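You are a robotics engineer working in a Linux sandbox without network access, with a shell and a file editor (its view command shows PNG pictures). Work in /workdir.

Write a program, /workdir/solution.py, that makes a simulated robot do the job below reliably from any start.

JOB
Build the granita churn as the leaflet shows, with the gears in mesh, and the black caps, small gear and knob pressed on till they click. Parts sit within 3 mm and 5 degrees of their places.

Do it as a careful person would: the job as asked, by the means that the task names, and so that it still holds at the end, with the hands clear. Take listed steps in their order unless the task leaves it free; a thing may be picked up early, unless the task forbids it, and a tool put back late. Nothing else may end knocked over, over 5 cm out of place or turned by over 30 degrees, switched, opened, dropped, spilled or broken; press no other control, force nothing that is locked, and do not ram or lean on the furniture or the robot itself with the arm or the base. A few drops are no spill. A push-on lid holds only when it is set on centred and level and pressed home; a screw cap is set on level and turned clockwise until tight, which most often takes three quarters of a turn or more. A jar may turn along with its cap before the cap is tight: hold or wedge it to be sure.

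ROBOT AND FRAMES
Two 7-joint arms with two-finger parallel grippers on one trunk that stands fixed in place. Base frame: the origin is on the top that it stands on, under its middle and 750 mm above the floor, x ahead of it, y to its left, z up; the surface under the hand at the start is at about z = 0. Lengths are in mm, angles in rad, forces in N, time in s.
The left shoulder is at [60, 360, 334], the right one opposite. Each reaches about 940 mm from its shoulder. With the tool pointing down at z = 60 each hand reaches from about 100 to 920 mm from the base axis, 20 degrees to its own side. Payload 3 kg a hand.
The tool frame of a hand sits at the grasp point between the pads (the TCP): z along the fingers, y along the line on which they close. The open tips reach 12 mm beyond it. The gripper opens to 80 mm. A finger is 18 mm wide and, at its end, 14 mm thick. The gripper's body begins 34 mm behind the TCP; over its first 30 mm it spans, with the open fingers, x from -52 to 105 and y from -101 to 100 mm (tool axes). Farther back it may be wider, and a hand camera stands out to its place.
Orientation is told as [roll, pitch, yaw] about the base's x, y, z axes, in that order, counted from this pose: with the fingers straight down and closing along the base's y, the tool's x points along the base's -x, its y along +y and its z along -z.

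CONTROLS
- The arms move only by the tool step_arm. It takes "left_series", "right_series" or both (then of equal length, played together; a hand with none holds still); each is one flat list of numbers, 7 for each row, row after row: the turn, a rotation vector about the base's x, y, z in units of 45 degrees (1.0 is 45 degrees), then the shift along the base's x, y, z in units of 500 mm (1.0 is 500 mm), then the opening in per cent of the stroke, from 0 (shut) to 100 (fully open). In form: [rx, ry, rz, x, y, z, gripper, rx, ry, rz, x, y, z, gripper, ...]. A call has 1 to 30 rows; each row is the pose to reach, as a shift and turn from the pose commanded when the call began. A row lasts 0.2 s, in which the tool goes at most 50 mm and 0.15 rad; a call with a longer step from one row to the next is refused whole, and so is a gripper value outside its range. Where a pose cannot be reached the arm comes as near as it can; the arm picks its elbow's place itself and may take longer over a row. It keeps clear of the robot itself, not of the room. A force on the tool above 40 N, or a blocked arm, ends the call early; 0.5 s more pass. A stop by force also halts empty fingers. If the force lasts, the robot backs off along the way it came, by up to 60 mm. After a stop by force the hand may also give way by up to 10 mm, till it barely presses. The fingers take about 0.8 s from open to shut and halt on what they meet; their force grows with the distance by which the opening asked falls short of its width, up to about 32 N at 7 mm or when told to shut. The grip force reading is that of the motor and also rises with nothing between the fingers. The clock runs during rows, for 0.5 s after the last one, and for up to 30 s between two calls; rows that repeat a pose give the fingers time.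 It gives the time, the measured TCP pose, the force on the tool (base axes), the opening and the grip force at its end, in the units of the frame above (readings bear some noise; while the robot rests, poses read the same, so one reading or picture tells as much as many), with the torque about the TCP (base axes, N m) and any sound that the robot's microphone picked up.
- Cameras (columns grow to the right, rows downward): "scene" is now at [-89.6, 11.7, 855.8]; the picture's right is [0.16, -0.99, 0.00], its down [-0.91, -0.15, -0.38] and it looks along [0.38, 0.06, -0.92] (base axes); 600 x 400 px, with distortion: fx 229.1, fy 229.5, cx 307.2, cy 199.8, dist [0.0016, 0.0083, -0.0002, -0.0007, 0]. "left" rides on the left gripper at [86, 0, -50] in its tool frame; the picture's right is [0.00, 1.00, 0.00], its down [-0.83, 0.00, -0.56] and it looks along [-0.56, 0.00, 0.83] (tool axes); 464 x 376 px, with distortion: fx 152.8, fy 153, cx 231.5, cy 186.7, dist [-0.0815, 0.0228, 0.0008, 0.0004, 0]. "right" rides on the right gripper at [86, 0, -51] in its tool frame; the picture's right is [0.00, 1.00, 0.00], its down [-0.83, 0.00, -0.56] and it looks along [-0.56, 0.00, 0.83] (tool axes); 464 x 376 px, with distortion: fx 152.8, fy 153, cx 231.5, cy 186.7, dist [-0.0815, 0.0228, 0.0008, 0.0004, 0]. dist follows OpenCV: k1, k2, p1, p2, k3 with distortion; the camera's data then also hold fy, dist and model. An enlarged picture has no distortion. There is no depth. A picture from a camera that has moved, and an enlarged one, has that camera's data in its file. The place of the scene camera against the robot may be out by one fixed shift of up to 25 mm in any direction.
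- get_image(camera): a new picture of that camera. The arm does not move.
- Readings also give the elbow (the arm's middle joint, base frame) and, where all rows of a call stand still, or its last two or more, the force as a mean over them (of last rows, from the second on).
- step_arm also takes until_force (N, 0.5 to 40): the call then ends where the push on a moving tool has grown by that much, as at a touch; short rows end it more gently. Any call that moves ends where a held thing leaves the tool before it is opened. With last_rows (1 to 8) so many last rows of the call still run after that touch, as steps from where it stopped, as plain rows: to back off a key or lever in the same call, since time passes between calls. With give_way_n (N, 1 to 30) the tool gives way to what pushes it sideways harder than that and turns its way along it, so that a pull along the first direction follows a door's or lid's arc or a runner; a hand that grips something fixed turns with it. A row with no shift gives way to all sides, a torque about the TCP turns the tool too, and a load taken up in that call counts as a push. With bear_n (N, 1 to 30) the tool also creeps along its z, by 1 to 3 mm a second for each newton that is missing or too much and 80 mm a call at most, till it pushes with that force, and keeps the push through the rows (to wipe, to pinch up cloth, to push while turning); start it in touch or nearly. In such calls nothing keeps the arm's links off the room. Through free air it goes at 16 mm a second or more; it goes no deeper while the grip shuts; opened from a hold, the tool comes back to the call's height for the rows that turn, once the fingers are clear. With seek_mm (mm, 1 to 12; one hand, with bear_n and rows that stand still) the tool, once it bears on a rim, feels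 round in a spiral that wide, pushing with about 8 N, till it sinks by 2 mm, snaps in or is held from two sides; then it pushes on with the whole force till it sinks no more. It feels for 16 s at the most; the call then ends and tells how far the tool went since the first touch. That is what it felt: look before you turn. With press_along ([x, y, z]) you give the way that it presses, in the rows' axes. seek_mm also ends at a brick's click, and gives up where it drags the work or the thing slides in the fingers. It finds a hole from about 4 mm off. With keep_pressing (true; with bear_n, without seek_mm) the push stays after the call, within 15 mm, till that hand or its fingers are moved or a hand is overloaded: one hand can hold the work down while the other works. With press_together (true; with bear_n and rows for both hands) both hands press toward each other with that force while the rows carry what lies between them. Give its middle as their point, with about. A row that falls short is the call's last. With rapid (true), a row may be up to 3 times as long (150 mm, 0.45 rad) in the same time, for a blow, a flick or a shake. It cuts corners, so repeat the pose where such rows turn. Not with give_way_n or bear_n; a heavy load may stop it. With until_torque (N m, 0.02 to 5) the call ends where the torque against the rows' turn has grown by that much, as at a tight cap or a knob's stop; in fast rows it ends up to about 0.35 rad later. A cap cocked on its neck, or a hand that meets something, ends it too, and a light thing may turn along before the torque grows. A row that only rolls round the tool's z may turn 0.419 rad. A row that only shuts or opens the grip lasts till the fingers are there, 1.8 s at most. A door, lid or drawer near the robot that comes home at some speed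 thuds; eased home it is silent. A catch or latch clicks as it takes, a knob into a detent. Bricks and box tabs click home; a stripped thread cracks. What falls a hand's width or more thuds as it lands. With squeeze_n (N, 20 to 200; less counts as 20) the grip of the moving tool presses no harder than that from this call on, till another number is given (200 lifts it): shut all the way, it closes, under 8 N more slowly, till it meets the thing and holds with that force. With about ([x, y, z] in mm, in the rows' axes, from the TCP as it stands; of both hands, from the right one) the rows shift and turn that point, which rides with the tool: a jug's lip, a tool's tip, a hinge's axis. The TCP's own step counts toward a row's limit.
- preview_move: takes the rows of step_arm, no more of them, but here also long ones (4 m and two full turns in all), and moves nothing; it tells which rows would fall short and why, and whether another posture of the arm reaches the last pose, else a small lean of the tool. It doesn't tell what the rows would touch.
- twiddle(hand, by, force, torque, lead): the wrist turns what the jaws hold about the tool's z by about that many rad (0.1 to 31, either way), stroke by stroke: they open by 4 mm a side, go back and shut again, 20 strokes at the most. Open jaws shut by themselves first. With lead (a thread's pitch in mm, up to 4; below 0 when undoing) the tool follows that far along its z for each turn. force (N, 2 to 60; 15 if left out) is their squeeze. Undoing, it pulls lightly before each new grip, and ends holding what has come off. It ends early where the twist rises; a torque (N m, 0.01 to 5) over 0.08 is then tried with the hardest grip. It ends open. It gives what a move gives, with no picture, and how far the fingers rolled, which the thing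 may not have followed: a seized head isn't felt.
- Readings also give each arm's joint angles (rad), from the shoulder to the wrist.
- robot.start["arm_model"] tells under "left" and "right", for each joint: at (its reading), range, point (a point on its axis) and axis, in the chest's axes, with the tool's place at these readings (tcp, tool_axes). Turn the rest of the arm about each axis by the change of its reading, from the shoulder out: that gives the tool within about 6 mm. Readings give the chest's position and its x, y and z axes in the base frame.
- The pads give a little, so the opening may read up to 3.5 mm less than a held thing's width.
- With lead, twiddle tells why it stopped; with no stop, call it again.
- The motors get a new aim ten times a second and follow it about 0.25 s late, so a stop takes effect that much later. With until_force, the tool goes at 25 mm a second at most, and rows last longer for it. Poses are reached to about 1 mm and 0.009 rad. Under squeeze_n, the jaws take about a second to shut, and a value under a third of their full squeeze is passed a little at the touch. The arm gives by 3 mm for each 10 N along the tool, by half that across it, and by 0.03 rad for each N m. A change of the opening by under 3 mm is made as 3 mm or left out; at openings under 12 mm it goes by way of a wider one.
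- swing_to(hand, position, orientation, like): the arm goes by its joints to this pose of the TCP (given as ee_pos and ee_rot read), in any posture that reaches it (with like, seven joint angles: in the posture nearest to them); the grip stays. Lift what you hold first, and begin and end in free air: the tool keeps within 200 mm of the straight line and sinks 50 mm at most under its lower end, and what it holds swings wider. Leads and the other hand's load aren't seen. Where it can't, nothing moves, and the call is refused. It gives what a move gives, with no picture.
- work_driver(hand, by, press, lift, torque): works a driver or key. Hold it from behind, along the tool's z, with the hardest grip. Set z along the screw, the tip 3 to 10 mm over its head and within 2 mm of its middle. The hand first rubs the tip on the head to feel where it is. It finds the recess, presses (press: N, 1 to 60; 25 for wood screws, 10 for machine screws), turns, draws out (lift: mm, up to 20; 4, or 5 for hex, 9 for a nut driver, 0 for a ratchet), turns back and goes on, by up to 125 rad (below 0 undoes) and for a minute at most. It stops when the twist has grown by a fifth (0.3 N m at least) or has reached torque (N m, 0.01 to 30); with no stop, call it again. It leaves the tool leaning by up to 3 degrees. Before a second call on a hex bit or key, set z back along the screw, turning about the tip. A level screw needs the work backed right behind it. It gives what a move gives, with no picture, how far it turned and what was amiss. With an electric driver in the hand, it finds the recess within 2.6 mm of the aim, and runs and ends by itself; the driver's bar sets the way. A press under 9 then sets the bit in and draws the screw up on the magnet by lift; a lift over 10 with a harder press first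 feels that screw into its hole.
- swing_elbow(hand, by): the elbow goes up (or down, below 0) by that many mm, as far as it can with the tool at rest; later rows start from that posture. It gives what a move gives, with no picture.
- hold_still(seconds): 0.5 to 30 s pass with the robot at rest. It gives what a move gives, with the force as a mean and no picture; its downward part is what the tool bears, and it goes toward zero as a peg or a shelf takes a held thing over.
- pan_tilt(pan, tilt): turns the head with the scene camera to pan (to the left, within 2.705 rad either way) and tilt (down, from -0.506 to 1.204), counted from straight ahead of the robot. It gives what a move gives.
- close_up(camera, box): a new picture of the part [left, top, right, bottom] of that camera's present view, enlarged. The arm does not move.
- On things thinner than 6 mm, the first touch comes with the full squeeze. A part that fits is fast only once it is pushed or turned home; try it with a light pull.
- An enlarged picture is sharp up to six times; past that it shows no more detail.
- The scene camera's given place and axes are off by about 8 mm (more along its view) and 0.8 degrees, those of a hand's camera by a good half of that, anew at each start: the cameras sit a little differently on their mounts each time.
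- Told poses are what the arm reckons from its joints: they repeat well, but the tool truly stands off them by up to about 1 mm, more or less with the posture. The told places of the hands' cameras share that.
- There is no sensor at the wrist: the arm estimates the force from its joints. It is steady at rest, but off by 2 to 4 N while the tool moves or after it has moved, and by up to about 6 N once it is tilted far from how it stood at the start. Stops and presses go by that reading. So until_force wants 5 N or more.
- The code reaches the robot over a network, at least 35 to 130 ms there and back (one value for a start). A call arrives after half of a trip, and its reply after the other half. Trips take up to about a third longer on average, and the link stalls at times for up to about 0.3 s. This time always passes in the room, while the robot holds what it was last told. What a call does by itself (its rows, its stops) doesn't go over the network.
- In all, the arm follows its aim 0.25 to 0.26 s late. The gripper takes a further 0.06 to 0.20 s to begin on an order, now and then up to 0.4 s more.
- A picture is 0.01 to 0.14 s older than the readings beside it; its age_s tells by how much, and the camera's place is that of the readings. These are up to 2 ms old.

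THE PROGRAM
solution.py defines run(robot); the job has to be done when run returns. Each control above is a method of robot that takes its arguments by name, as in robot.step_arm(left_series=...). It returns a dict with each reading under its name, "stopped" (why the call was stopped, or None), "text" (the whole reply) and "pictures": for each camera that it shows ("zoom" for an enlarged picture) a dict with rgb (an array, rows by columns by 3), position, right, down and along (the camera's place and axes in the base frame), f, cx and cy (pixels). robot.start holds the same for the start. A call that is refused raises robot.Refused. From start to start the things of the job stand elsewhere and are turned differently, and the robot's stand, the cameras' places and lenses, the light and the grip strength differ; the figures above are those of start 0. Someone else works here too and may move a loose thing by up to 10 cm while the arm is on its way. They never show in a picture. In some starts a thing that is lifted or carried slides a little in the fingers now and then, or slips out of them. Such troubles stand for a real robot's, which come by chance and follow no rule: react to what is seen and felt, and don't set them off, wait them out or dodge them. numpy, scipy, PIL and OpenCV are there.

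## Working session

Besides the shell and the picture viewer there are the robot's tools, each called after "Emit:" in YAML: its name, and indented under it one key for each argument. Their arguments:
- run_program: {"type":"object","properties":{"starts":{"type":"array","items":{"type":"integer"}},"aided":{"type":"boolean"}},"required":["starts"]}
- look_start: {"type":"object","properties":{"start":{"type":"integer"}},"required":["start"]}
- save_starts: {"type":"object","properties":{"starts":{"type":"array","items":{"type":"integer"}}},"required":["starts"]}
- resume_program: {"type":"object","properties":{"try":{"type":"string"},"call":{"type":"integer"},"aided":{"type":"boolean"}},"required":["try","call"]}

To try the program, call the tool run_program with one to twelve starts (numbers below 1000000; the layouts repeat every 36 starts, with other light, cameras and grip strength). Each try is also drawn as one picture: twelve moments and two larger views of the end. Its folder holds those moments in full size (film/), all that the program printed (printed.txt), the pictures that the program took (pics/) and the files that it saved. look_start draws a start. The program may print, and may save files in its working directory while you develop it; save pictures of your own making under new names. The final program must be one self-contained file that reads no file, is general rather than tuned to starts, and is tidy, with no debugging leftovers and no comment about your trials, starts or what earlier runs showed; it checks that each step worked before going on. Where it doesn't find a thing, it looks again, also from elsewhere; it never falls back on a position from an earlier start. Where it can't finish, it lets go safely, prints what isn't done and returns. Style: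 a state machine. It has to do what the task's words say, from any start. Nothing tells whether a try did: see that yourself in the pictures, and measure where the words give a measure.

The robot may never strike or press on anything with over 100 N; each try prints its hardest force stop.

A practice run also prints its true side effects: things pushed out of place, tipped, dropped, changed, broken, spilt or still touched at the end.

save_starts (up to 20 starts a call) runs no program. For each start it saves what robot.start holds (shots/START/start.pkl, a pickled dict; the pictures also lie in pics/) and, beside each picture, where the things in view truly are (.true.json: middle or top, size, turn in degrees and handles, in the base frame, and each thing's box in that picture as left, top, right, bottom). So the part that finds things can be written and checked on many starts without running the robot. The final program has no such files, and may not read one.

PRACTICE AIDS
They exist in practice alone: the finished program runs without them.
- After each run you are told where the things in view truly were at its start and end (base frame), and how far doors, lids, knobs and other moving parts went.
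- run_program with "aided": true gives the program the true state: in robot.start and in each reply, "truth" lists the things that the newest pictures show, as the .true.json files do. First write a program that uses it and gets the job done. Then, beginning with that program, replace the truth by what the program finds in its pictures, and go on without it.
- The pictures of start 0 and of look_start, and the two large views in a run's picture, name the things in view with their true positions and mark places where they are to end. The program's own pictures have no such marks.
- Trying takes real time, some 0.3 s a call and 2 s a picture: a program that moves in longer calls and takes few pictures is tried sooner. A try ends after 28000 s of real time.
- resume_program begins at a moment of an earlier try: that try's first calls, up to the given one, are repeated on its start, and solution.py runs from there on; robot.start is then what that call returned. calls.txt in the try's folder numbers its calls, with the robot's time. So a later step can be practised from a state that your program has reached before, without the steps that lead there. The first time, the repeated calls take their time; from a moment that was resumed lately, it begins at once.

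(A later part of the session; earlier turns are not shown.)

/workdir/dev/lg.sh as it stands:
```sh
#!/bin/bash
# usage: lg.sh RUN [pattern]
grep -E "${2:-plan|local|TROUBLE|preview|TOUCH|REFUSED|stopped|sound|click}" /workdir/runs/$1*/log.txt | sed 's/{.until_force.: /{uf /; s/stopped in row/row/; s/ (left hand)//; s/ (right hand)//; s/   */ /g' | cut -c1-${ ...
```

```bash
cd /workdir; for r in 054_start216 053_start247; do echo $r; dev/lg.sh $r "local (small|large|knob)|TROUBLE|plan (small|large)|NEW (small|large)|HELD off (small|large)" 230; done; for r in 054_start229 054_start230; do dev/lg.sh $r "TROUBLE|NEW|settle|STATE" 200 | grep -B8 -A8 TROUBLE; done
```

```text
054_start216
 169.4 TROUBLE the right hand has lost its load
 636.0 plan small gear left cost 0.78 grasp 16 0.0 fetch 0.08 [ 351. -254. 25. 0. 0. 0.] bring 0.7 [392. 17. 175. 0. 0. -61.] cpu 0.2
 654.2 HELD off small gear [-3.1 0.2 0.5] tilt 0 0
 658.9 HELD off small gear [-1.4 2.5 0.7] tilt 0 0
 658.9 HELD off small gear [-1.3 2.4 0.7] tilt 0 1
 660.0 HELD off small gear [-1.8 2.8 0.2] tilt 0 0
 660.0 HELD off small gear [-1.8 3. 0.3] tilt 0 1
 672.0 NEW small gear [392.0, 17.0, 162.0] 73.0 0 was [[351, -253, 11]]
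 674.6 local small gear [ -1.31 -0.13 152.62 -0.27 0.14 40.23] merit 1 mine [391.9 17.9 163.2] true [392.0, 17.0, 162.0] yaw 73.0 tilt 0 z [151.0, 173.0]
 674.6 plan large gear left cost 1.32 grasp 50 0.6 fetch 0.78 [ 235. -216. 15. 0. -11. -75.] bring 0.54 [391. -19. 165. 0. -11. -97.] cpu 1.9
 680.2 plan large gear left cost 1.24 grasp 50 0.6 fetch 0.69 [ 234. -217. 15. -0. -11. -86.] bring 0.54 [391. -19. 165. 0. -11. -97.] cpu 1.5
 713.7 NEW large gear [391.0, -19.0, 164.0] -96.0 0 was [[233, -217, 13]]
 716.2 local large gear [ 35.93 -0.34 152.02 0. 0. -96.17] merit 1 mine [391.2 -19.4 164.6] true [391.0, -19.0, 164.0] yaw -96.0 tilt 0 z [151.0, 177.0]
 809.2 local knob [ 36.12 -15.04 164.24 0. 0. -135. ] merit 1 mine [376.1 -19.2 180.3] true [377.0, -19.0, 180.0] yaw -40.0 tilt 0 z [163.0, 196.0]
053_start247
 615.4 NEW large gear [350.0, -597.0, 13.0] 68.0 0 was []
 662.3 NEW small gear [172.0, -640.0, 11.0] 104.0 0 was []
 901.1 plan small gear right cost 2.07 grasp 16 1.0 fetch 1.09 [ 173. -641. 27. 0. 23. -75.] bring 0.68 [ 425. -400. 178. 0. 23. 46.] cpu 0.5
 927.3 HELD off small gear [-1. -0.1 0. ] tilt 4 0
 927.3 HELD off small gear [-0.3 -0. 0.2] tilt 4 1
 928.5 HELD off small gear [ 0.6 -0.3 0.1] tilt 3 0
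 928.5 HELD off small gear [ 0.6 -0.4 0.1] tilt 3 0
 940.0 NEW small gear [425.0, -400.0, 162.0] -144.0 0 was [[172, -640, 11]]
 942.5 local small gear [ -1.49 0.74 151.64 0. 0. 122.62] merit 1 mine [ 424.6 -399.1 162.3] true [425.0, -400.0, 162.0] yaw -144.0 tilt 0 z [151.0, 173.0]
 942.5 plan large gear right cost 0.66 grasp 50 0.0 fetch 0.19 [ 349. -597. 13. 0. 0. 75.] bring 0.46 [ 425. -437. 164. 0. 0. -92.] cpu 0.4
 981.0 NEW large gear [425.0, -437.0, 164.0] -92.0 0 was [[350, -597, 13]]
 983.5 local large gear [ 35.73 0.99 151.67 0. 0. -92.66] merit 1 mine [ 425.5 -436.2 164.2] true [425.0, -437.0, 164.0] yaw -92.0 tilt 0 z [151.0, 177.0]
1025.6 local knob [ 34.88 -14.33 163.9 0. 0. -135. ] merit 1 mine [ 410. -435.9 179.8] true [410.0, -436.0, 180.0] yaw -36.0 tilt 0 z [163.0, 196.0]
 634.1 STATE check 10 small gear calls 520
 636.1 NEW small gear [390.0, -110.0, 162.0] -86.0 0 was [[300, -289, 11]]
 638.6 STATE choose 11 small gear calls 527
 638.6 STATE approach 11 large gear calls 527
 643.2 settle [-1.07 -0.26 -0.39] at [ 155.74 -211.86 29.61] 0.77
 643.2 STATE grasp 11 large gear calls 530
 649.9 NEW large gear [87.0, -220.0, 13.0] 118.0 0 was [[156, -211, 13]]
 649.9 settle [1.98 1.04 0. ] at [ 156.94 -209.99 29.61] 0.0
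 649.9 TROUBLE the large gear is not where it was
 649.9 STATE recover 11 large gear calls 533
 652.3 STATE resume 11 large gear calls 535
 652.3 STATE start_search 11 large gear calls 535
 652.3 STATE seek 11 large gear calls 535
 660.1 STATE inspect 11 large gear calls 542
 669.5 STATE choose 11 large gear calls 547
 669.5 STATE approach 11 large gear calls 547
 682.7 settle [-0.55 -0.43 -0.16] at [ 86.29 -220.12 28.79] 0.84
 425.4 STATE check 5 paddle calls 314
 428.0 NEW churn paddle [395.0, 2.0, 91.0] -83.0 0 was [[371, -265, 75]]
 430.8 STATE choose 6 paddle calls 321
 430.8 STATE approach 6 lid calls 321
 441.2 settle [-0.51 0.85 0. ] at [279.42 172.12 -15. ] 0.9
 441.2 STATE grasp 6 lid calls 327
 447.3 NEW can lid [342.0, 190.0, 14.0] -83.0 0 was [[278, 171, 14]]
 447.3 settle [ 0.82 -0.66 0. ] at [280.04 171.26 -15. ] 0.02
 447.3 TROUBLE the lid is not where it was
 447.3 STATE recover 6 lid calls 330
 451.3 STATE resume 6 lid calls 332
 451.3 STATE start_search 6 lid calls 332
 451.3 STATE seek 6 lid calls 332
 463.6 STATE inspect 6 lid calls 340
 480.7 STATE choose 6 lid calls 347
 480.7 STATE approach 6 lid calls 347
 486.1 settle [0.47 0.57 0. ] at [342.69 191.24 60. ] 0.88
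```

Emit:
run_program:
  starts: [231,232,233,234,236,238,239]
  aided: true

```text
start 231: the program ran to its end; ended at 792 s after 648 calls; force stops 0; side effects: none; picture: runs/055_start231/film.png
truly, at the start (base frame, mm): churn stand middle [350.0, 25.0, 82.0], turned -87.0 degrees; chiller pack middle [497.0, 270.0, 47.0], turned 121.0 degrees; chiller pack middle [390.0, 309.0, 47.0], turned -179.0 degrees; chiller pack middle [343.0, 385.0, 47.0], turned 17.0 degrees; chiller pack middle [260.0, 308.0, 47.0], turned 107.0 degrees; freezing can middle [415.0, 190.0, 53.0], turned -90.0 degrees; churn paddle middle [123.0, -25.0, 75.0], turned 83.0 degrees; can lid middle [279.0, 190.0, 14.0], turned 6.0 degrees; gear bridge middle [232.0, -147.0, 13.0], turned -162.0 degrees; large gear middle [52.0, -166.0, 13.0], turned 158.0 degrees; locking cap middle [379.0, -148.0, 9.0], turned 165.0 degrees; locking cap middle [474.0, -260.0, 9.0], turned 170.0 degrees; small gear middle [454.0, -199.0, 11.0], turned 120.0 degrees; crank knob middle [170.0, 169.0, 9.0], turned 16.0 degrees; leaflet middle [627.0, -50.0, 133.0], turned -91.0 degrees; handwheel middle [515.0, 460.0, 9.0], turned -90.0 degrees
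truly, at the end (base frame, mm): churn stand middle [350.0, 25.0, 82.0], turned -87.0 degrees; chiller pack middle [295.0, 22.0, 59.0], turned 93.0 degrees; chiller pack middle [354.0, -31.0, 59.0], turned -177.0 degrees; chiller pack middle [348.0, 80.0, 59.0], turned 3.0 degrees; chiller pack middle [407.0, 27.0, 59.0], turned 93.0 degrees; freezing can middle [351.0, 24.0, 65.0], turned -103.0 degrees; churn paddle middle [351.0, 23.0, 91.0], turned -178.0 degrees; can lid middle [351.0, 24.0, 124.0], turned -51.0 degrees; gear bridge middle [351.0, 24.0, 153.0], turned -87.0 degrees; large gear middle [353.0, -13.0, 164.0], turned -87.0 degrees; locking cap middle [346.0, 109.0, 159.0], turned -43.0 degrees; locking cap middle [354.0, -60.0, 159.0], turned 157.0 degrees; small gear middle [351.0, 23.0, 162.0], turned -180.0 degrees; crank knob middle [337.0, -14.0, 180.0], turned 48.0 degrees
carry: the left hand has lost its load
The churn is built.
real 513 cpu 84 MB 825

start 232: the program ran to its end; ended at 895 s after 705 calls; force stops 0; side effects: none; picture: runs/055_start232/film.png
truly, at the start (base frame, mm): churn stand middle [429.0, -10.0, 82.0], turned 88.0 degrees; chiller pack middle [180.0, 196.0, 47.0], turned -105.0 degrees; chiller pack middle [305.0, 358.0, 47.0], turned -7.0 degrees; chiller pack middle [260.0, 56.0, 47.0], turned -2.0 degrees; chiller pack middle [211.0, 330.0, 47.0], turned 37.0 degrees; freezing can middle [457.0, 222.0, 53.0], turned -38.0 degrees; churn paddle middle [398.0, -179.0, 75.0], turned 68.0 degrees; can lid middle [323.0, 214.0, 14.0], turned -98.0 degrees; gear bridge middle [164.0, -199.0, 13.0], turned -112.0 degrees; large gear middle [482.0, -353.0, 13.0], turned -63.0 degrees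; locking cap middle [277.0, -123.0, 9.0], turned 107.0 degrees; locking cap middle [256.0, -399.0, 9.0], turned 117.0 degrees; small gear middle [298.0, -65.0, 11.0], turned -103.0 degrees; crank knob middle [301.0, -283.0, 9.0], turned -125.0 degrees; leaflet middle [623.0, -78.0, 133.0], turned -90.0 degrees; granita pot middle [280.0, -565.0, 28.0], turned -90.0 degrees
truly, at the end (base frame, mm): churn stand middle [429.0, -10.0, 82.0], turned 87.0 degrees; chiller pack middle [431.0, 47.0, 59.0], turned -2.0 degrees; chiller pack middle [372.0, -8.0, 59.0], turned 88.0 degrees; chiller pack middle [483.0, -13.0, 59.0], turned -93.0 degrees; chiller pack middle [426.0, -66.0, 59.0], turned 177.0 degrees; freezing can middle [428.0, -9.0, 65.0], turned 170.0 degrees; churn paddle middle [428.0, -10.0, 91.0], turned 86.0 degrees; can lid middle [429.0, -10.0, 124.0], turned -100.0 degrees; gear bridge middle [429.0, -9.0, 153.0], turned 87.0 degrees; large gear middle [430.0, 28.0, 164.0], turned 89.0 degrees; locking cap middle [432.0, 75.0, 159.0], turned 165.0 degrees; locking cap middle [424.0, -95.0, 159.0], turned -118.0 degrees; small gear middle [428.0, -10.0, 162.0], turned 28.0 degrees; crank knob middle [446.0, 28.0, 180.0], turned 65.0 degrees
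carry: the right hand has lost its load
carry: the left hand has lost its load
carry: the left hand has lost its load
The churn is built.
real 551 cpu 85 MB 910

start 233: the program ran to its end; ended at 896 s after 733 calls; force stops 0; side effects: none; picture: runs/055_start233/film.png
truly, at the start (base frame, mm): churn stand middle [366.0, -71.0, 82.0], turned -83.0 degrees; chiller pack middle [141.0, 223.0, 47.0], turned -40.0 degrees; chiller pack middle [230.0, 222.0, 47.0], turned -55.0 degrees; chiller pack middle [462.0, 85.0, 47.0], turned -125.0 degrees; chiller pack middle [467.0, 171.0, 47.0], turned -51.0 degrees; freezing can middle [349.0, 132.0, 53.0], turned 1.0 degrees; churn paddle middle [85.0, -209.0, 75.0], turned 28.0 degrees; can lid middle [151.0, 6.0, 14.0], turned 37.0 degrees; gear bridge middle [245.0, -80.0, 13.0], turned -90.0 degrees; large gear middle [508.0, -411.0, 13.0], turned -40.0 degrees; locking cap middle [197.0, -271.0, 9.0], turned 145.0 degrees; locking cap middle [319.0, -376.0, 9.0], turned -85.0 degrees; small gear middle [439.0, -272.0, 11.0], turned 98.0 degrees; crank knob middle [235.0, -490.0, 9.0], turned 140.0 degrees; leaflet middle [633.0, -97.0, 133.0], turned -90.0 degrees; granita pot middle [280.0, -665.0, 28.0], turned -90.0 degrees
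truly, at the end (base frame, mm): churn stand middle [366.0, -71.0, 82.0], turned -83.0 degrees; chiller pack middle [422.0, -63.0, 59.0], turned -83.0 degrees; chiller pack middle [360.0, -14.0, 59.0], turned -173.0 degrees; chiller pack middle [373.0, -126.0, 59.0], turned 7.0 degrees; chiller pack middle [310.0, -77.0, 59.0], turned -83.0 degrees; freezing can middle [367.0, -70.0, 65.0], turned 24.0 degrees; can lid middle [367.0, -69.0, 124.0], turned 29.0 degrees; gear bridge middle [367.0, -70.0, 153.0], turned -83.0 degrees; large gear middle [372.0, -106.0, 164.0], turned -83.0 degrees; locking cap middle [356.0, 14.0, 159.0], turned 78.0 degrees; locking cap middle [377.0, -155.0, 159.0], turned -2.0 degrees; small gear middle [367.0, -70.0, 162.0], turned -170.0 degrees; crank knob middle [356.0, -108.0, 180.0], turned 60.0 degrees
carry: the right hand has lost its load
carry: the right hand has lost its load
carry: the right hand has lost its load
The churn is built.
real 574 cpu 101 MB 843

start 234: the program ran to its end; ended at 775 s after 609 calls; force stops 0; side effects: none; picture: runs/055_start234/film.png
truly, at the start (base frame, mm): churn stand middle [417.0, -102.0, 82.0], turned -81.0 degrees; chiller pack middle [316.0, 177.0, 47.0], turned 13.0 degrees; chiller pack middle [269.0, 237.0, 47.0], turned -22.0 degrees; chiller pack middle [379.0, 249.0, 47.0], turned -67.0 degrees; chiller pack middle [117.0, 80.0, 47.0], turned -179.0 degrees; freezing can middle [459.0, 121.0, 53.0], turned 111.0 degrees; churn paddle middle [273.0, -465.0, 75.0], turned -74.0 degrees; can lid middle [302.0, 84.0, 14.0], turned -118.0 degrees; gear bridge middle [135.0, -99.0, 13.0], turned 171.0 degrees; large gear middle [179.0, -190.0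, 13.0], turned 10.0 degrees; locking cap middle [213.0, -274.0, 9.0], turned 90.0 degrees; locking cap middle [408.0, -245.0, 9.0], turned -130.0 degrees; small gear middle [198.0, 15.0, 11.0], turned -12.0 degrees; crank knob middle [211.0, -341.0, 9.0], turned -116.0 degrees; leaflet middle [632.0, -80.0, 133.0], turned -90.0 degrees; press spindle middle [425.0, 335.0, 31.0], turned -90.0 degrees
truly, at the end (base frame, mm): churn stand middle [417.0, -102.0, 82.0], turned -80.0 degrees; chiller pack middle [427.0, -158.0, 59.0], turned 10.0 degrees; chiller pack middle [473.0, -92.0, 59.0], turned 100.0 degrees; chiller pack middle [362.0, -112.0, 59.0], turned -80.0 degrees; chiller pack middle [409.0, -47.0, 59.0], turned -170.0 degrees; freezing can middle [417.0, -102.0, 65.0], turned 163.0 degrees; can lid middle [418.0, -101.0, 124.0], turned 87.0 degrees; gear bridge middle [418.0, -101.0, 153.0], turned -81.0 degrees; large gear middle [424.0, -138.0, 164.0], turned -69.0 degrees; locking cap middle [432.0, -186.0, 159.0], turned -52.0 degrees; locking cap middle [403.0, -18.0, 159.0], turned -90.0 degrees; small gear middle [418.0, -101.0, 162.0], turned -170.0 degrees; crank knob middle [410.0, -143.0, 180.0], turned -42.0 degrees
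carry: the left hand has lost its load
The churn is built.
real 508 cpu 79 MB 945

start 236: the program ran to its end; ended at 778 s after 646 calls; force stops 0; side effects: none; picture: runs/055_start236/film.png
truly, at the start (base frame, mm): churn stand middle [392.0, 24.0, 82.0], turned 171.0 degrees; chiller pack middle [412.0, 347.0, 47.0], turned 124.0 degrees; chiller pack middle [244.0, 217.0, 47.0], turned -46.0 degrees; chiller pack middle [298.0, 336.0, 47.0], turned 67.0 degrees; chiller pack middle [229.0, 336.0, 47.0], turned 57.0 degrees; freezing can middle [368.0, 222.0, 53.0], turned -143.0 degrees; churn paddle middle [388.0, -192.0, 75.0], turned 156.0 degrees; can lid middle [110.0, -20.0, 14.0], turned 169.0 degrees; gear bridge middle [248.0, 43.0, 13.0], turned -90.0 degrees; large gear middle [335.0, -322.0, 13.0], turned -80.0 degrees; locking cap middle [446.0, -276.0, 9.0], turned 80.0 degrees; locking cap middle [86.0, -106.0, 9.0], turned -141.0 degrees; small gear middle [283.0, -230.0, 11.0], turned -6.0 degrees; crank knob middle [402.0, -99.0, 9.0], turned 35.0 degrees; leaflet middle [623.0, 65.0, 133.0], turned -93.0 degrees
truly, at the end (base frame, mm): churn stand middle [392.0, 25.0, 82.0], turned 171.0 degrees; chiller pack middle [401.0, 79.0, 59.0], turned -8.0 degrees; chiller pack middle [383.0, -31.0, 59.0], turned -9.0 degrees; chiller pack middle [336.0, 33.0, 59.0], turned 81.0 degrees; chiller pack middle [448.0, 15.0, 59.0], turned 81.0 degrees; freezing can middle [392.0, 24.0, 65.0], turned 88.0 degrees; churn paddle middle [392.0, 24.0, 91.0], turned 82.0 degrees; can lid middle [392.0, 24.0, 124.0], turned 100.0 degrees; gear bridge middle [392.0, 24.0, 153.0], turned 171.0 degrees; large gear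 middle [356.0, 30.0, 164.0], turned 168.0 degrees; locking cap middle [308.0, 37.0, 159.0], turned 41.0 degrees; locking cap middle [476.0, 10.0, 159.0], turned 15.0 degrees; small gear middle [392.0, 24.0, 162.0], turned 84.0 degrees; crank knob middle [360.0, 45.0, 180.0], turned -56.0 degrees
The churn is built.
real 506 cpu 76 MB 758

start 238: the program ran to its end; ended at 759 s after 615 calls; force stops 0; side effects: none; picture: runs/055_start238/film.png
truly, at the start (base frame, mm): churn stand middle [389.0, 13.0, 82.0], turned 13.0 degrees; chiller pack middle [466.0, 162.0, 47.0], turned 179.0 degrees; chiller pack middle [270.0, 346.0, 47.0], turned 49.0 degrees; chiller pack middle [414.0, 241.0, 47.0], turned -105.0 degrees; chiller pack middle [301.0, 190.0, 47.0], turned 43.0 degrees; freezing can middle [131.0, 16.0, 53.0], turned 160.0 degrees; churn paddle middle [428.0, -170.0, 75.0], turned 179.0 degrees; can lid middle [100.0, 175.0, 14.0], turned 109.0 degrees; gear bridge middle [234.0, 30.0, 13.0], turned -97.0 degrees; large gear middle [309.0, -293.0, 13.0], turned -106.0 degrees; locking cap middle [348.0, -188.0, 9.0], turned 163.0 degrees; locking cap middle [179.0, -193.0, 9.0], turned 43.0 degrees; small gear middle [261.0, -211.0, 11.0], turned -165.0 degrees; crank knob middle [456.0, -332.0, 9.0], turned 132.0 degrees; leaflet middle [623.0, 39.0, 133.0], turned -89.0 degrees
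truly, at the end (base frame, mm): churn stand middle [389.0, 13.0, 82.0], turned 13.0 degrees; chiller pack middle [401.0, -40.0, 59.0], turned 13.0 degrees; chiller pack middle [333.0, 2.0, 59.0], turned 103.0 degrees; chiller pack middle [444.0, 26.0, 59.0], turned 103.0 degrees; chiller pack middle [376.0, 69.0, 59.0], turned -167.0 degrees; freezing can middle [388.0, 15.0, 65.0], turned -145.0 degrees; churn paddle middle [389.0, 15.0, 91.0], turned 103.0 degrees; can lid middle [389.0, 14.0, 124.0], turned -177.0 degrees; gear bridge middle [390.0, 14.0, 153.0], turned 13.0 degrees; large gear middle [426.0, 23.0, 164.0], turned 11.0 degrees; locking cap middle [472.0, 32.0, 159.0], turned 160.0 degrees; locking cap middle [306.0, -5.0, 159.0], turned -168.0 degrees; small gear middle [389.0, 15.0, 162.0], turned -77.0 degrees; crank knob middle [429.0, 7.0, 180.0], turned 59.0 degrees
The churn is built.
real 498 cpu 74 MB 978

start 239: the program ran to its end; ended at 1062 s after 783 calls; force stops 0; side effects: none; picture: runs/055_start239/film.png
truly, at the start (base frame, mm): churn stand middle [383.0, -69.0, 82.0], turned -92.0 degrees; chiller pack middle [294.0, 271.0, 47.0], turned -109.0 degrees; chiller pack middle [498.0, 48.0, 47.0], turned -108.0 degrees; chiller pack middle [317.0, 159.0, 47.0], turned -104.0 degrees; chiller pack middle [442.0, 266.0, 47.0], turned -166.0 degrees; freezing can middle [415.0, 90.0, 53.0], turned -90.0 degrees; churn paddle middle [415.0, -252.0, 75.0], turned -97.0 degrees; can lid middle [148.0, 186.0, 14.0], turned -50.0 degrees; gear bridge middle [190.0, -63.0, 13.0], turned -66.0 degrees; large gear middle [272.0, -305.0, 13.0], turned -111.0 degrees; locking cap middle [424.0, -457.0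, 9.0], turned -113.0 degrees; locking cap middle [276.0, -235.0, 9.0], turned 42.0 degrees; small gear middle [285.0, -396.0, 11.0], turned -59.0 degrees; crank knob middle [327.0, -448.0, 9.0], turned -3.0 degrees; leaflet middle [632.0, -80.0, 133.0], turned -90.0 degrees; granita pot middle [280.0, -665.0, 28.0], turned -90.0 degrees
truly, at the end (base frame, mm): churn stand middle [348.0, -68.0, 82.0], turned -92.0 degrees; chiller pack middle [405.0, -71.0, 59.0], turned -92.0 degrees; chiller pack middle [347.0, -123.0, 59.0], turned -2.0 degrees; chiller pack middle [351.0, -12.0, 59.0], turned -2.0 degrees; chiller pack middle [293.0, -65.0, 59.0], turned -92.0 degrees; freezing can middle [349.0, -69.0, 65.0], turned -44.0 degrees; churn paddle middle [348.0, -69.0, 91.0], turned 178.0 degrees; can lid middle [348.0, -68.0, 124.0], turned 8.0 degrees; gear bridge middle [348.0, -68.0, 153.0], turned -92.0 degrees; large gear middle [346.0, -105.0, 164.0], turned -95.0 degrees; locking cap middle [345.0, -153.0, 159.0], turned -100.0 degrees; locking cap middle [352.0, 17.0, 159.0], turned 115.0 degrees; small gear middle [348.0, -69.0, 162.0], turned -3.0 degrees; crank knob middle [331.0, -104.0, 180.0], turned 10.0 degrees
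carry: the right hand has lost its load
grasp: the bridge is not where it was
grasp: the bridge is not where it was
grasp: the small gear is not where it was
The churn is built.
real 647 cpu 129 MB 867
```

```bash
cd /workdir; dev/lg.sh 055_start234 "local|TROUBLE|plan|NEW|HELD off|STATE|step_|fit" 200 | awk '$1>665' | head -100; dev/lg.sh 055_start239 "TROUBLE|NEW|settle|STATE|plan" 200 | grep -B7 -A3 "TROUBLE the bridge"
```

```text
 670.4 step_ l (4, [-38.2, -57.6, -95.2], 62) {uf 16.0} -> [182.1, -190.5, 49.4] F [0.1, 0.5, -0.7] gap 62.6 
 672.4 step_ l (5, [-3.1, 0.6, -29.5], 62) {uf 8.0} -> [178.2, -190.3, 20.5] F [-0.8, 0.0, -1.4] gap 62.6 
 673.5 step_ l (2, [0.8, 0.4, -5.6], 62) -> [179.3, -189.4, 14.8] F [-0.7, 1.0, -1.6] gap 62.6 
 675.2 step_ l (1, [0.0, 0.0, 0.0], 0) -> [179.3, -189.4, 14.8] F [-0.9, 1.1, -1.6] gap 50.5 
 675.2 fit fit_load [ 0.07 0.31 0.14 -0.11 0.14 -0.07] 0.56
 675.2 STATE carry 11 large gear calls 527
 676.7 step_ l (3, [0.0, 0.0, 35.1], 0) -> [179.4, -190.0, 49.6] F [-0.1, 0.6, -2.1] gap 50.5 
 678.4 step_ l (5, [40.5, 56.8, 95.3], 0) -> [219.1, -132.4, 144.9] F [-0.2, 0.3, -2.2] gap 50.5 
 678.4 fit fit_load [ 0.06 -0. -0.05 -0.1 0.09 0.18] 0.55
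 682.7 STATE insert 11 large gear calls 533
 682.7 fit fit_load [ 0.02 0.02 -0.06 -0.04 0.04 0.1 ] 0.56
 682.7 fit sight_stand [-0.25 0.12 0.01 0. 0. -0.04] 1.0
 684.3 step_ l (2, [-0.3, 0.3, -31.2], 0) -> [422.5, -139.0, 195.6] F [-1.7, 0.2, 0.0] gap 50.5 
 684.3 fit fit_load [-0.01 -0.01 -0.02 0.02 -0.1 -0.07] 0.57
 684.3 fit sight_stand [ 0.23 0.23 0.01 0. 0. -0.01] 1.0
 685.6 step_ l (1, [0.5, 0.0, -12.0], 0) -> [423.3, -138.8, 182.9] F [0.0, 0.0, -1.2] gap 50.5 
 685.6 STATE lower 11 large gear calls 539
 687.9 step_ l (8, [-0.0, -0.0, -12.0], 0) {uf 7.0} -> [422.9, -138.9, 171.1] F [-0.6, -1.6, -0.5] gap 50.5 
 688.7 step_ l (1, [-0.0, -0.0, -3.0], 0) {uf 7.0} -> [422.7, -138.9, 168.1] F [-0.5, -0.8, -0.4] gap 50.5 
 688.7 STATE press 11 large gear calls 541
 691.0 step_ l (9, [-0.0, -0.0, -10.0], 0) {uf 10} -> [423.0, -139.3, 166.1] F [-0.5, 0.3, 0.3] gap 50.5 row 8: TOUCH 
 691.0 STATE release 11 large gear calls 542
 692.0 step_ l (1, [0.0, 0.0, 0.0], 60) -> [422.8, -138.9, 166.0] F [-0.5, -0.1, -0.8] gap 59.4 
 693.2 step_ l (3, [0.0, 0.0, 25.6], 60) -> [422.5, -139.1, 191.7] F [-1.5, 0.6, -1.0] gap 59.4 
 694.2 step_ l (2, [0.2, 0.1, 34.7], 60) -> [423.2, -138.4, 225.6] F [-0.8, 0.5, -0.9] gap 59.4 
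 694.2 STATE check 11 large gear calls 545
 695.3 step_ l (1, [0.0, 0.0, 0.0], 80) -> [423.2, -138.6, 225.8] F [-1.1, 0.4, -0.5] gap 80.0 
 696.4 NEW large gear [423.0, -138.0, 164.0] -72.0 0 was [[179, -190, 13]]
 699.1 fit sight_stand [ 0.09 -0.09 0.01 0. 0. 0.05] 0.99
 699.1 fit <genexpr> [ 0.12 -0.21 0.97 0. 0. -0.27] 0.4
 699.1 fit <genexpr> [ 0.07 -0.16 -0.71 0. 0. -2.3 ] 0.6
 699.1 local large gear [ 35.99 -0.15 151.79 0. 0. -95.57] merit 1 mine [ 422.7 -138. 164.3] true [423.0, -138.0, 164.0] yaw -72.0 tilt 0 z [151.0, 177.0]
 699.1 STATE choose 12 large gear calls 552
 699.1 plan knob left cost 4.21 grasp 18 0.0 fetch 2.81 [ 214. -339. 16. -0. 45. 64.] bring 1.39 [ 413. -143. 184. 0. -43. 144.] cpu 0.2
 699.1 STATE approach 12 knob calls 552
 703.8 STATE grasp 12 knob calls 556
 705.6 step_ l (1, [0.0, 0.0, 0.0], 30) -> [283.6, -329.0, 146.1] F [0.8, 1.4, -1.8] gap 29.9 
 711.0 step_ l (4, [-71.9, -8.9, -95.1], 30) {uf 16.0} -> [211.4, -338.1, 50.6] F [0.5, 0.5, -1.1] gap 29.9 
 713.0 step_ l (5, [0.6, -0.0, -29.6], 30) {uf 8.0} -> [211.7, -338.1, 20.8] F [0.4, 1.2, -1.6] gap 29.9 
 714.0 step_ l (2, [0.3, -0.0, -4.8], 30) -> [212.6, -337.7, 16.5] F [-0.6, 1.1, -1.0] gap 29.9 
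 715.1 step_ l (1, [0.0, 0.0, 0.0], 0) -> [212.6, -337.7, 16.4] F [-0.5, 0.7, -1.1] gap 17.4 
 715.1 fit fit_load [-0.02 0.32 0.2 -0.53 -0.16 0.05] 0.87
 715.1 STATE carry 12 knob calls 563
 716.5 step_ l (3, [0.0, 0.0, 34.6], 0) -> [211.8, -337.5, 50.5] F [0.0, 1.4, -1.0] gap 17.4 
 718.1 step_ l (5, [71.4, 8.5, 95.5], 0) -> [283.2, -329.1, 146.3] F [-0.1, 0.7, -1.4] gap 17.4 
 718.1 fit fit_load [ 0.14 0.05 -0.11 -0.19 -0.07 0.03] 0.92
 727.4 STATE insert 12 knob calls 570
 727.4 fit fit_load [-0.85 -0.05 -0.63 0.21 0.33 -0.04] 0.88
 727.4 fit <genexpr> [ 0.61 0.09 0.12 0. 0. -0.14] 0.72
 727.4 fit <genexpr> [ 0.09 -0.14 -0.63 0. 0. -0.47] 0.72
 730.0 step_ l (2, [1.0, -4.3, -32.3], 0) -> [413.8, -147.3, 210.7] F [-0.9, -0.9, -1.0] gap 17.1 
 730.0 fit fit_load [-0.07 0.01 -0.09 0.22 0.99 -0.06] 0.9
 730.0 fit <genexpr> [-0.06 0.12 0.09 0. 0. 0.14] 0.77
 730.0 fit <genexpr> [ 0.64 -0.72 -0.32 0. 0. -0.14] 0.69
 732.6 step_ l (1, [-0.4, 0.1, -11.7], 0) -> [413.2, -147.3, 198.9] F [-0.9, -0.8, -1.4] gap 17.1 
 732.6 STATE lower 12 knob calls 578
 734.8 step_ l (8, [-0.0, -0.0, -12.0], 0) {uf 7.0} -> [413.4, -147.0, 186.9] F [-0.6, -0.2, -0.3] gap 17.1 
 735.6 step_ l (1, [-0.0, -0.0, -1.3], 0) {uf 7.0} -> [413.6, -147.0, 186.0] F [-0.6, -0.3, -0.3] gap 17.1 
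 735.6 STATE press 12 knob calls 580
 738.4 step_ l (11, [-0.0, -0.0, -12.8], 0) {uf 16} -> [413.7, -148.0, 184.1] F [0.0, -1.1, 2.3] gap 17.1 row 11: TOUCH 
 741.6 step_ l (12, [-0.0, -0.0, -13.7], 0) {uf 23} -> [413.4, -148.8, 183.4] F [-1.4, -1.5, 3.3] gap 17.1 row 12: TOUCH 
 741.6 STATE release 12 knob calls 582
 743.0 step_ l (1, [0.0, 0.0, 0.0], 27) -> [413.5, -148.7, 183.4] F [-0.7, -0.9, -1.0] gap 27.0 
 744.1 step_ l (2, [0.0, 0.0, 23.6], 27) -> [413.5, -147.6, 206.0] F [-0.6, -0.5, -1.8] gap 27.0 
 745.1 step_ l (2, [-0.8, 4.6, 37.0], 27) -> [412.4, -142.9, 242.4] F [-0.5, 0.1, -0.6] gap 27.0 
 745.1 STATE check 12 knob calls 585
 746.5 step_ l (1, [0.0, 0.0, 0.0], 80) -> [412.5, -142.7, 242.3] F [-1.0, -0.3, -1.7] gap 80.0 
 749.7 NEW crank knob [409.0, -143.0, 181.0] -42.0 0 was [[211, -341, 9]]
 752.5 fit sight_stand [ 0.38 -0.03 -0.06 0. 0. 0.02] 0.97
 752.5 fit <genexpr> [-1.02 0.25 1.08 0. 0. 0. ] 0.6
 752.5 fit <genexpr> [-0.12 0.13 0.05 0. 0. 0. ] 0.56
 752.5 local knob [ 39.19 -15.59 164.38 0. 0. -135. ] merit 1 mine [ 408.1 -144.1 180.4] true [409.0, -143.0, 181.0] yaw -42.0 tilt 0 z [165.0, 198.0]
 752.5 STATE push_home 12 knob calls 593
 756.4 step_ l (1, [0.0, 0.0, 0.0], 0) -> [408.2, -144.3, 278.2] F [0.1, -0.1, -0.6] gap 0.0 
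 758.5 step_ l (7, [-0.1, 0.2, -64.7], 0) -> [407.8, -144.0, 213.7] F [0.7, 0.1, -2.1] gap 0.0 
 762.9 step_ l (20, [-0.0, -0.0, -24.0], 0) {uf 30} -> [408.0, -145.9, 208.9] F [-1.1, 0.6, 1.9] gap 0.0 row 19: TOUCH {'heard': 'snap'}
 764.1 step_ l (3, [0.0, 0.0, 34.6], 0) -> [408.3, -144.2, 242.8] F [-0.2, -0.6, -0.5] gap 0.0 
 765.2 step_ l (2, [-0.2, 0.1, 35.7], 0) -> [407.4, -143.6, 277.4] F [-0.4, 0.6, -0.7] gap 0.0 
 765.2 STATE check 12 knob calls 600
 766.6 step_ l (1, [0.0, 0.0, 0.0], 80) -> [407.3, -144.1, 277.7] F [-0.2, 0.4, -0.6] gap 79.8 
 770.2 fit sight_stand [-0.36 0.04 0.01 0. 0. -0.01] 0.98
 770.2 fit <genexpr> [-0.81 -0.54 -0.46 0. 0. 0. ] 0.64
 770.2 fit <genexpr> [ 0.08 0.01 -0.12 0. 0. 0. ] 0.6
 770.2 local knob [ 39.38 -14.64 163.92 0. 0. -135. ] merit 1 mine [ 409. -143.8 179.9] true [410.0, -143.0, 180.0] yaw -42.0 tilt 0 z [163.0, 196.0]
 770.2 STATE choose 13 knob calls 607
 770.2 STATE finish 13 knob calls 607
 585.8 NEW can lid [348.0, -68.0, 124.0] 8.0 0 was [[148, 186, 14]]
 588.4 STATE choose 7 lid calls 437
 588.4 plan bridge right cost 6.24 grasp 30 3.5 fetch 5.73 [170. -19. 13. 0. 0. 114.] bring 0.51 [290. 140. 13. 0. 0. -0.] cpu 2.3
 588.4 STATE approach 7 bridge calls 437
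 593.8 settle [-0.02 -0.48 0.22] at [189.74 -64.87 -65.86] 0.84
 593.8 STATE grasp 7 bridge calls 441
 600.7 settle [-0.44 0.86 0.06] at [190.35 -64.12 -65.81] 0.44
 600.7 TROUBLE the bridge is not where it was
 600.7 STATE recover 7 bridge calls 444
 603.7 STATE resume 7 bridge calls 446
 603.7 STATE start_search 7 bridge calls 446
--
 613.6 STATE inspect 7 bridge calls 453
 626.7 STATE choose 7 bridge calls 459
 626.7 plan bridge left cost 6.51 grasp 30 3.5 fetch 5.11 [170. -19. 13. 0. 0. 114.] bring 1.1 [370. 140. 13. 0. 0. -0.] cpu 2.2
 626.7 STATE approach 7 bridge calls 459
 640.9 settle [-0.83 0.21 -0.36] at [189.98 -63.57 -66.17] 0.97
 640.9 STATE grasp 7 bridge calls 465
 646.7 settle [-0.05 -0.15 0.06] at [189.82 -63.59 -66.11] 0.37
 646.7 TROUBLE the bridge is not where it was
 646.7 STATE recover 7 bridge calls 468
 649.6 STATE resume 7 bridge calls 470
 649.6 STATE start_search 7 bridge calls 470
```

Emit:
run_program:
  starts: [240,241,242,243,244,245,246]
  aided: true

```text
start 240: the program ran to its end; ended at 811 s after 609 calls; force stops 0; side effects: none; picture: runs/056_start240/film.png
truly, at the start (base frame, mm): churn stand middle [390.0, -150.0, 82.0], turned -91.0 degrees; chiller pack middle [175.0, 17.0, 47.0], turned -134.0 degrees; chiller pack middle [96.0, 83.0, 47.0], turned -90.0 degrees; chiller pack middle [490.0, 165.0, 47.0], turned -20.0 degrees; chiller pack middle [273.0, 155.0, 47.0], turned -139.0 degrees; freezing can middle [440.0, 14.0, 53.0], turned -96.0 degrees; churn paddle middle [438.0, -327.0, 75.0], turned 59.0 degrees; can lid middle [278.0, 32.0, 14.0], turned -66.0 degrees; gear bridge middle [261.0, -178.0, 13.0], turned 82.0 degrees; large gear middle [236.0, -347.0, 13.0], turned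 30.0 degrees; locking cap middle [193.0, -274.0, 9.0], turned -40.0 degrees; locking cap middle [312.0, -383.0, 9.0], turned 146.0 degrees; small gear middle [165.0, -122.0, 11.0], turned 176.0 degrees; crank knob middle [416.0, -436.0, 9.0], turned -121.0 degrees; leaflet middle [632.0, -130.0, 133.0], turned -90.0 degrees
truly, at the end (base frame, mm): churn stand middle [390.0, -150.0, 82.0], turned -91.0 degrees; chiller pack middle [448.0, -152.0, 59.0], turned -90.0 degrees; chiller pack middle [392.0, -94.0, 59.0], turned 178.0 degrees; chiller pack middle [334.0, -148.0, 59.0], turned 89.0 degrees; chiller pack middle [391.0, -206.0, 59.0], turned -1.0 degrees; freezing can middle [392.0, -151.0, 65.0], turned -112.0 degrees; churn paddle middle [391.0, -151.0, 91.0], turned -91.0 degrees; can lid middle [391.0, -151.0, 124.0], turned -67.0 degrees; gear bridge middle [391.0, -151.0, 153.0], turned -91.0 degrees; large gear middle [391.0, -188.0, 164.0], turned -90.0 degrees; locking cap middle [393.0, -65.0, 159.0], turned 34.0 degrees; locking cap middle [390.0, -235.0, 159.0], turned -140.0 degrees; small gear middle [391.0, -151.0, 162.0], turned 117.0 degrees; crank knob middle [375.0, -188.0, 180.0], turned 22.0 degrees
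The churn is built.
real 826 cpu 82 MB 752

start 241: the program ran to its end; ended at 674 s after 574 calls; force stops 0; side effects: none; picture: runs/056_start241/film.png
truly, at the start (base frame, mm): churn stand middle [408.0, 42.0, 82.0], turned -12.0 degrees; chiller pack middle [358.0, 337.0, 47.0], turned 38.0 degrees; chiller pack middle [520.0, 278.0, 47.0], turned 153.0 degrees; chiller pack middle [535.0, 381.0, 47.0], turned -95.0 degrees; chiller pack middle [186.0, 68.0, 47.0], turned -9.0 degrees; freezing can middle [415.0, 190.0, 53.0], turned -90.0 degrees; churn paddle middle [471.0, -128.0, 75.0], turned -73.0 degrees; can lid middle [227.0, 238.0, 14.0], turned -13.0 degrees; gear bridge middle [188.0, -115.0, 13.0], turned 14.0 degrees; large gear middle [238.0, -253.0, 13.0], turned -158.0 degrees; locking cap middle [262.0, -189.0, 9.0], turned 172.0 degrees; locking cap middle [355.0, -238.0, 9.0], turned -62.0 degrees; small gear middle [177.0, -32.0, 11.0], turned 54.0 degrees; crank knob middle [332.0, -313.0, 9.0], turned 134.0 degrees; leaflet middle [632.0, 20.0, 133.0], turned -90.0 degrees; press spindle middle [425.0, 435.0, 31.0], turned -90.0 degrees
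truly, at the end (base frame, mm): churn stand middle [408.0, 42.0, 82.0], turned -12.0 degrees; chiller pack middle [352.0, 54.0, 59.0], turned 78.0 degrees; chiller pack middle [420.0, 98.0, 59.0], turned 168.0 degrees; chiller pack middle [397.0, -12.0, 59.0], turned -12.0 degrees; chiller pack middle [464.0, 31.0, 59.0], turned -101.0 degrees; freezing can middle [408.0, 41.0, 65.0], turned 47.0 degrees; churn paddle middle [408.0, 42.0, 91.0], turned -102.0 degrees; can lid middle [408.0, 42.0, 124.0], turned 154.0 degrees; gear bridge middle [409.0, 42.0, 153.0], turned -12.0 degrees; large gear middle [445.0, 35.0, 164.0], turned -10.0 degrees; locking cap middle [325.0, 60.0, 159.0], turned 98.0 degrees; locking cap middle [491.0, 26.0, 159.0], turned -59.0 degrees; small gear middle [408.0, 42.0, 162.0], turned 16.0 degrees; crank knob middle [442.0, 19.0, 180.0], turned -27.0 degrees
The churn is built.
real 715 cpu 67 MB 664

start 242: the program ran to its end; ended at 915 s after 669 calls; force stops 0; side effects: none; picture: runs/056_start242/film.png
truly, at the start (base frame, mm): churn stand middle [369.0, 20.0, 82.0], turned -90.0 degrees; chiller pack middle [255.0, 24.0, 47.0], turned 89.0 degrees; chiller pack middle [257.0, 328.0, 47.0], turned -33.0 degrees; chiller pack middle [470.0, 332.0, 47.0], turned 87.0 degrees; chiller pack middle [489.0, 38.0, 47.0], turned 112.0 degrees; freezing can middle [373.0, 228.0, 53.0], turned -22.0 degrees; churn paddle middle [340.0, -164.0, 75.0], turned -2.0 degrees; can lid middle [175.0, 238.0, 14.0], turned 173.0 degrees; gear bridge middle [149.0, -12.0, 13.0], turned -111.0 degrees; large gear middle [144.0, -176.0, 13.0], turned -4.0 degrees; locking cap middle [287.0, -234.0, 9.0], turned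 -95.0 degrees; locking cap middle [199.0, -345.0, 9.0], turned 5.0 degrees; small gear middle [476.0, -226.0, 11.0], turned -73.0 degrees; crank knob middle [394.0, -262.0, 9.0], turned 3.0 degrees; leaflet middle [630.0, 54.0, 133.0], turned -90.0 degrees; press spindle middle [425.0, 435.0, 31.0], turned -90.0 degrees
truly, at the end (base frame, mm): churn stand middle [369.0, 20.0, 82.0], turned -90.0 degrees; chiller pack middle [370.0, -35.0, 59.0], turned 0.0 degrees; chiller pack middle [370.0, 77.0, 59.0], turned -180.0 degrees; chiller pack middle [313.0, 20.0, 59.0], turned -90.0 degrees; chiller pack middle [426.0, 21.0, 59.0], turned -91.0 degrees; freezing can middle [370.0, 20.0, 65.0], turned 53.0 degrees; churn paddle middle [370.0, 20.0, 91.0], turned 180.0 degrees; can lid middle [370.0, 20.0, 124.0], turned -81.0 degrees; gear bridge middle [370.0, 20.0, 153.0], turned -90.0 degrees; large gear middle [370.0, -17.0, 164.0], turned -91.0 degrees; locking cap middle [370.0, -65.0, 159.0], turned 116.0 degrees; locking cap middle [370.0, 105.0, 159.0], turned 125.0 degrees; small gear middle [370.0, 20.0, 162.0], turned 148.0 degrees; crank knob middle [355.0, -17.0, 180.0], turned -48.0 degrees
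lower: the chiller pack did not go in
The churn is built.
real 889 cpu 89 MB 813

start 243: the program ran to its end; ended at 763 s after 617 calls; force stops 1, the hardest at 40 N; side effects: none; picture: runs/056_start243/film.png
truly, at the start (base frame, mm): churn stand middle [411.0, -49.0, 82.0], turned -80.0 degrees; chiller pack middle [393.0, 296.0, 47.0], turned 41.0 degrees; chiller pack middle [272.0, 316.0, 47.0], turned -127.0 degrees; chiller pack middle [116.0, 216.0, 47.0], turned -60.0 degrees; chiller pack middle [483.0, 298.0, 47.0], turned 106.0 degrees; freezing can middle [386.0, 127.0, 53.0], turned 17.0 degrees; churn paddle middle [456.0, -245.0, 75.0], turned 83.0 degrees; can lid middle [254.0, 176.0, 14.0], turned -94.0 degrees; gear bridge middle [179.0, 7.0, 13.0], turned 68.0 degrees; large gear middle [236.0, -139.0, 13.0], turned -15.0 degrees; locking cap middle [300.0, -271.0, 9.0], turned -178.0 degrees; locking cap middle [261.0, -240.0, 9.0], turned 173.0 degrees; small gear middle [452.0, -382.0, 11.0], turned -15.0 degrees; crank knob middle [347.0, -311.0, 9.0], turned -56.0 degrees; leaflet middle [623.0, 55.0, 133.0], turned -92.0 degrees; granita pot middle [280.0, -565.0, 28.0], turned -90.0 degrees
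truly, at the end (base frame, mm): churn stand middle [411.0, -49.0, 82.0], turned -80.0 degrees; chiller pack middle [356.0, -60.0, 59.0], turned -80.0 degrees; chiller pack middle [468.0, -40.0, 59.0], turned 100.0 degrees; chiller pack middle [402.0, 6.0, 59.0], turned 10.0 degrees; chiller pack middle [421.0, -105.0, 59.0], turned 10.0 degrees; freezing can middle [412.0, -49.0, 65.0], turned 148.0 degrees; churn paddle middle [411.0, -50.0, 91.0], turned 100.0 degrees; can lid middle [412.0, -50.0, 124.0], turned 96.0 degrees; gear bridge middle [412.0, -50.0, 153.0], turned -80.0 degrees; large gear middle [419.0, -86.0, 164.0], turned -80.0 degrees; locking cap middle [427.0, -133.0, 159.0], turned 163.0 degrees; locking cap middle [397.0, 34.0, 159.0], turned 32.0 degrees; small gear middle [411.0, -50.0, 162.0], turned 133.0 degrees; crank knob middle [404.0, -89.0, 180.0], turned -34.0 degrees
The churn is built.
real 784 cpu 79 MB 836

start 244: the program ran to its end; ended at 838 s after 633 calls; force stops 0; side effects: none; picture: runs/056_start244/film.png
truly, at the start (base frame, mm): churn stand middle [393.0, -474.0, 82.0], turned -87.0 degrees; chiller pack middle [174.0, -480.0, 47.0], turned -8.0 degrees; chiller pack middle [186.0, -151.0, 47.0], turned 61.0 degrees; chiller pack middle [470.0, -186.0, 47.0], turned -61.0 degrees; chiller pack middle [491.0, -272.0, 47.0], turned -88.0 degrees; freezing can middle [409.0, -297.0, 53.0], turned -83.0 degrees; churn paddle middle [290.0, -663.0, 75.0], turned 77.0 degrees; can lid middle [260.0, -302.0, 14.0], turned -94.0 degrees; gear bridge middle [261.0, -494.0, 13.0], turned -79.0 degrees; large gear middle [131.0, -623.0, 13.0], turned -1.0 degrees; locking cap middle [432.0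, -751.0, 9.0], turned -26.0 degrees; small gear middle [145.0, -770.0, 11.0], turned 82.0 degrees; crank knob middle [442.0, -670.0, 9.0], turned 58.0 degrees; handwheel middle [515.0, -40.0, 9.0], turned -90.0 degrees; press spindle middle [425.0, -65.0, 31.0], turned -90.0 degrees; leaflet middle [632.0, 220.0, 133.0], turned -90.0 degrees
truly, at the end (base frame, mm): churn stand middle [394.0, -474.0, 82.0], turned -87.0 degrees; chiller pack middle [392.0, -418.0, 59.0], turned -177.0 degrees; chiller pack middle [450.0, -471.0, 59.0], turned -87.0 degrees; chiller pack middle [339.0, -477.0, 59.0], turned 93.0 degrees; chiller pack middle [397.0, -530.0, 59.0], turned -177.0 degrees; freezing can middle [395.0, -473.0, 65.0], turned -155.0 degrees; can lid middle [395.0, -473.0, 124.0], turned -137.0 degrees; gear bridge middle [395.0, -473.0, 153.0], turned -87.0 degrees; large gear middle [397.0, -510.0, 164.0], turned -84.0 degrees; locking cap middle [398.0, -559.0, 159.0], turned 123.0 degrees; locking cap middle [391.0, -389.0, 159.0], turned 54.0 degrees; small gear middle [394.0, -473.0, 162.0], turned -178.0 degrees; crank knob middle [382.0, -512.0, 180.0], turned -19.0 degrees
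The churn is built.
real 860 cpu 105 MB 895

start 245: the program ran to its end; ended at 949 s after 715 calls; force stops 0; side effects: none; picture: runs/056_start245/film.png
truly, at the start (base frame, mm): churn stand middle [363.0, -18.0, 82.0], turned -85.0 degrees; chiller pack middle [73.0, 130.0, 47.0], turned 20.0 degrees; chiller pack middle [268.0, 261.0, 47.0], turned 86.0 degrees; chiller pack middle [107.0, 227.0, 47.0], turned -173.0 degrees; chiller pack middle [416.0, 301.0, 47.0], turned -23.0 degrees; freezing can middle [357.0, 201.0, 53.0], turned 7.0 degrees; churn paddle middle [371.0, -219.0, 75.0], turned 93.0 degrees; can lid middle [171.0, 140.0, 14.0], turned -87.0 degrees; gear bridge middle [156.0, -23.0, 13.0], turned 46.0 degrees; large gear middle [47.0, -233.0, 13.0], turned 149.0 degrees; locking cap middle [179.0, -247.0, 9.0], turned -54.0 degrees; small gear middle [219.0, -174.0, 11.0], turned -130.0 degrees; crank knob middle [385.0, -400.0, 9.0], turned -152.0 degrees; leaflet middle [578.0, -33.0, 133.0], turned -90.0 degrees
truly, at the end (base frame, mm): churn stand middle [363.0, -18.0, 82.0], turned -85.0 degrees; chiller pack middle [419.0, -13.0, 59.0], turned -86.0 degrees; chiller pack middle [368.0, -74.0, 59.0], turned -176.0 degrees; chiller pack middle [359.0, 38.0, 59.0], turned -176.0 degrees; chiller pack middle [307.0, -22.0, 59.0], turned 95.0 degrees; freezing can middle [363.0, -19.0, 65.0], turned 175.0 degrees; churn paddle middle [362.0, -18.0, 91.0], turned 4.0 degrees; can lid middle [363.0, -18.0, 124.0], turned -68.0 degrees; gear bridge middle [363.0, -18.0, 153.0], turned -85.0 degrees; large gear middle [366.0, -54.0, 164.0], turned -85.0 degrees; locking cap middle [357.0, 66.0,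 159.0], turned -70.0 degrees; locking cap middle [371.0, -103.0, 159.0], turned -109.0 degrees; small gear middle [362.0, -18.0, 162.0], turned -175.0 degrees; crank knob middle [351.0, -56.0, 180.0], turned 37.0 degrees
approach: the right arm found no clear way
approach: the right arm found no clear way
approach: the right arm found no clear way
approach: the right arm found no clear way
The churn is built.
real 912 cpu 101 MB 858

start 246: the program ran to its end; ended at 962 s after 715 calls; force stops 0; side effects: none; picture: runs/056_start246/film.png
truly, at the start (base frame, mm): churn stand middle [405.0, -41.0, 82.0], turned -101.0 degrees; chiller pack middle [249.0, 340.0, 47.0], turned 160.0 degrees; chiller pack middle [312.0, 137.0, 47.0], turned 150.0 degrees; chiller pack middle [477.0, 244.0, 47.0], turned 133.0 degrees; chiller pack middle [309.0, 215.0, 47.0], turned 175.0 degrees; freezing can middle [424.0, 130.0, 53.0], turned 81.0 degrees; churn paddle middle [449.0, -237.0, 75.0], turned -90.0 degrees; can lid middle [126.0, 132.0, 14.0], turned 14.0 degrees; gear bridge middle [194.0, -17.0, 13.0], turned -38.0 degrees; large gear middle [328.0, -311.0, 13.0], turned -8.0 degrees; locking cap middle [284.0, -124.0, 9.0], turned -121.0 degrees; locking cap middle [105.0, -197.0, 9.0], turned -115.0 degrees; small gear middle [309.0, -392.0, 11.0], turned -36.0 degrees; crank knob middle [570.0, -281.0, 9.0], turned 8.0 degrees; leaflet middle [609.0, -14.0, 133.0], turned -90.0 degrees; granita pot middle [280.0, -615.0, 28.0], turned -90.0 degrees
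truly, at the end (base frame, mm): churn stand middle [405.0, -41.0, 82.0], turned -101.0 degrees; chiller pack middle [416.0, 15.0, 59.0], turned 169.0 degrees; chiller pack middle [352.0, -31.0, 59.0], turned -101.0 degrees; chiller pack middle [462.0, -51.0, 59.0], turned -101.0 degrees; chiller pack middle [395.0, -97.0, 59.0], turned 169.0 degrees; freezing can middle [406.0, -42.0, 65.0], turned -124.0 degrees; churn paddle middle [406.0, -41.0, 91.0], turned -102.0 degrees; can lid middle [406.0, -41.0, 124.0], turned -12.0 degrees; gear bridge middle [406.0, -41.0, 153.0], turned -101.0 degrees; large gear middle [400.0, -78.0, 164.0], turned -97.0 degrees; locking cap middle [390.0, -125.0, 159.0], turned -58.0 degrees; locking cap middle [421.0, 42.0, 159.0], turned 35.0 degrees; small gear middle [406.0, -41.0, 162.0], turned 167.0 degrees; crank knob middle [385.0, -76.0, 180.0], turned -1.0 degrees
grasp: the cap is not where it was
approach: the large gear is not where it was
The churn is built.
real 911 cpu 119 MB 873
```

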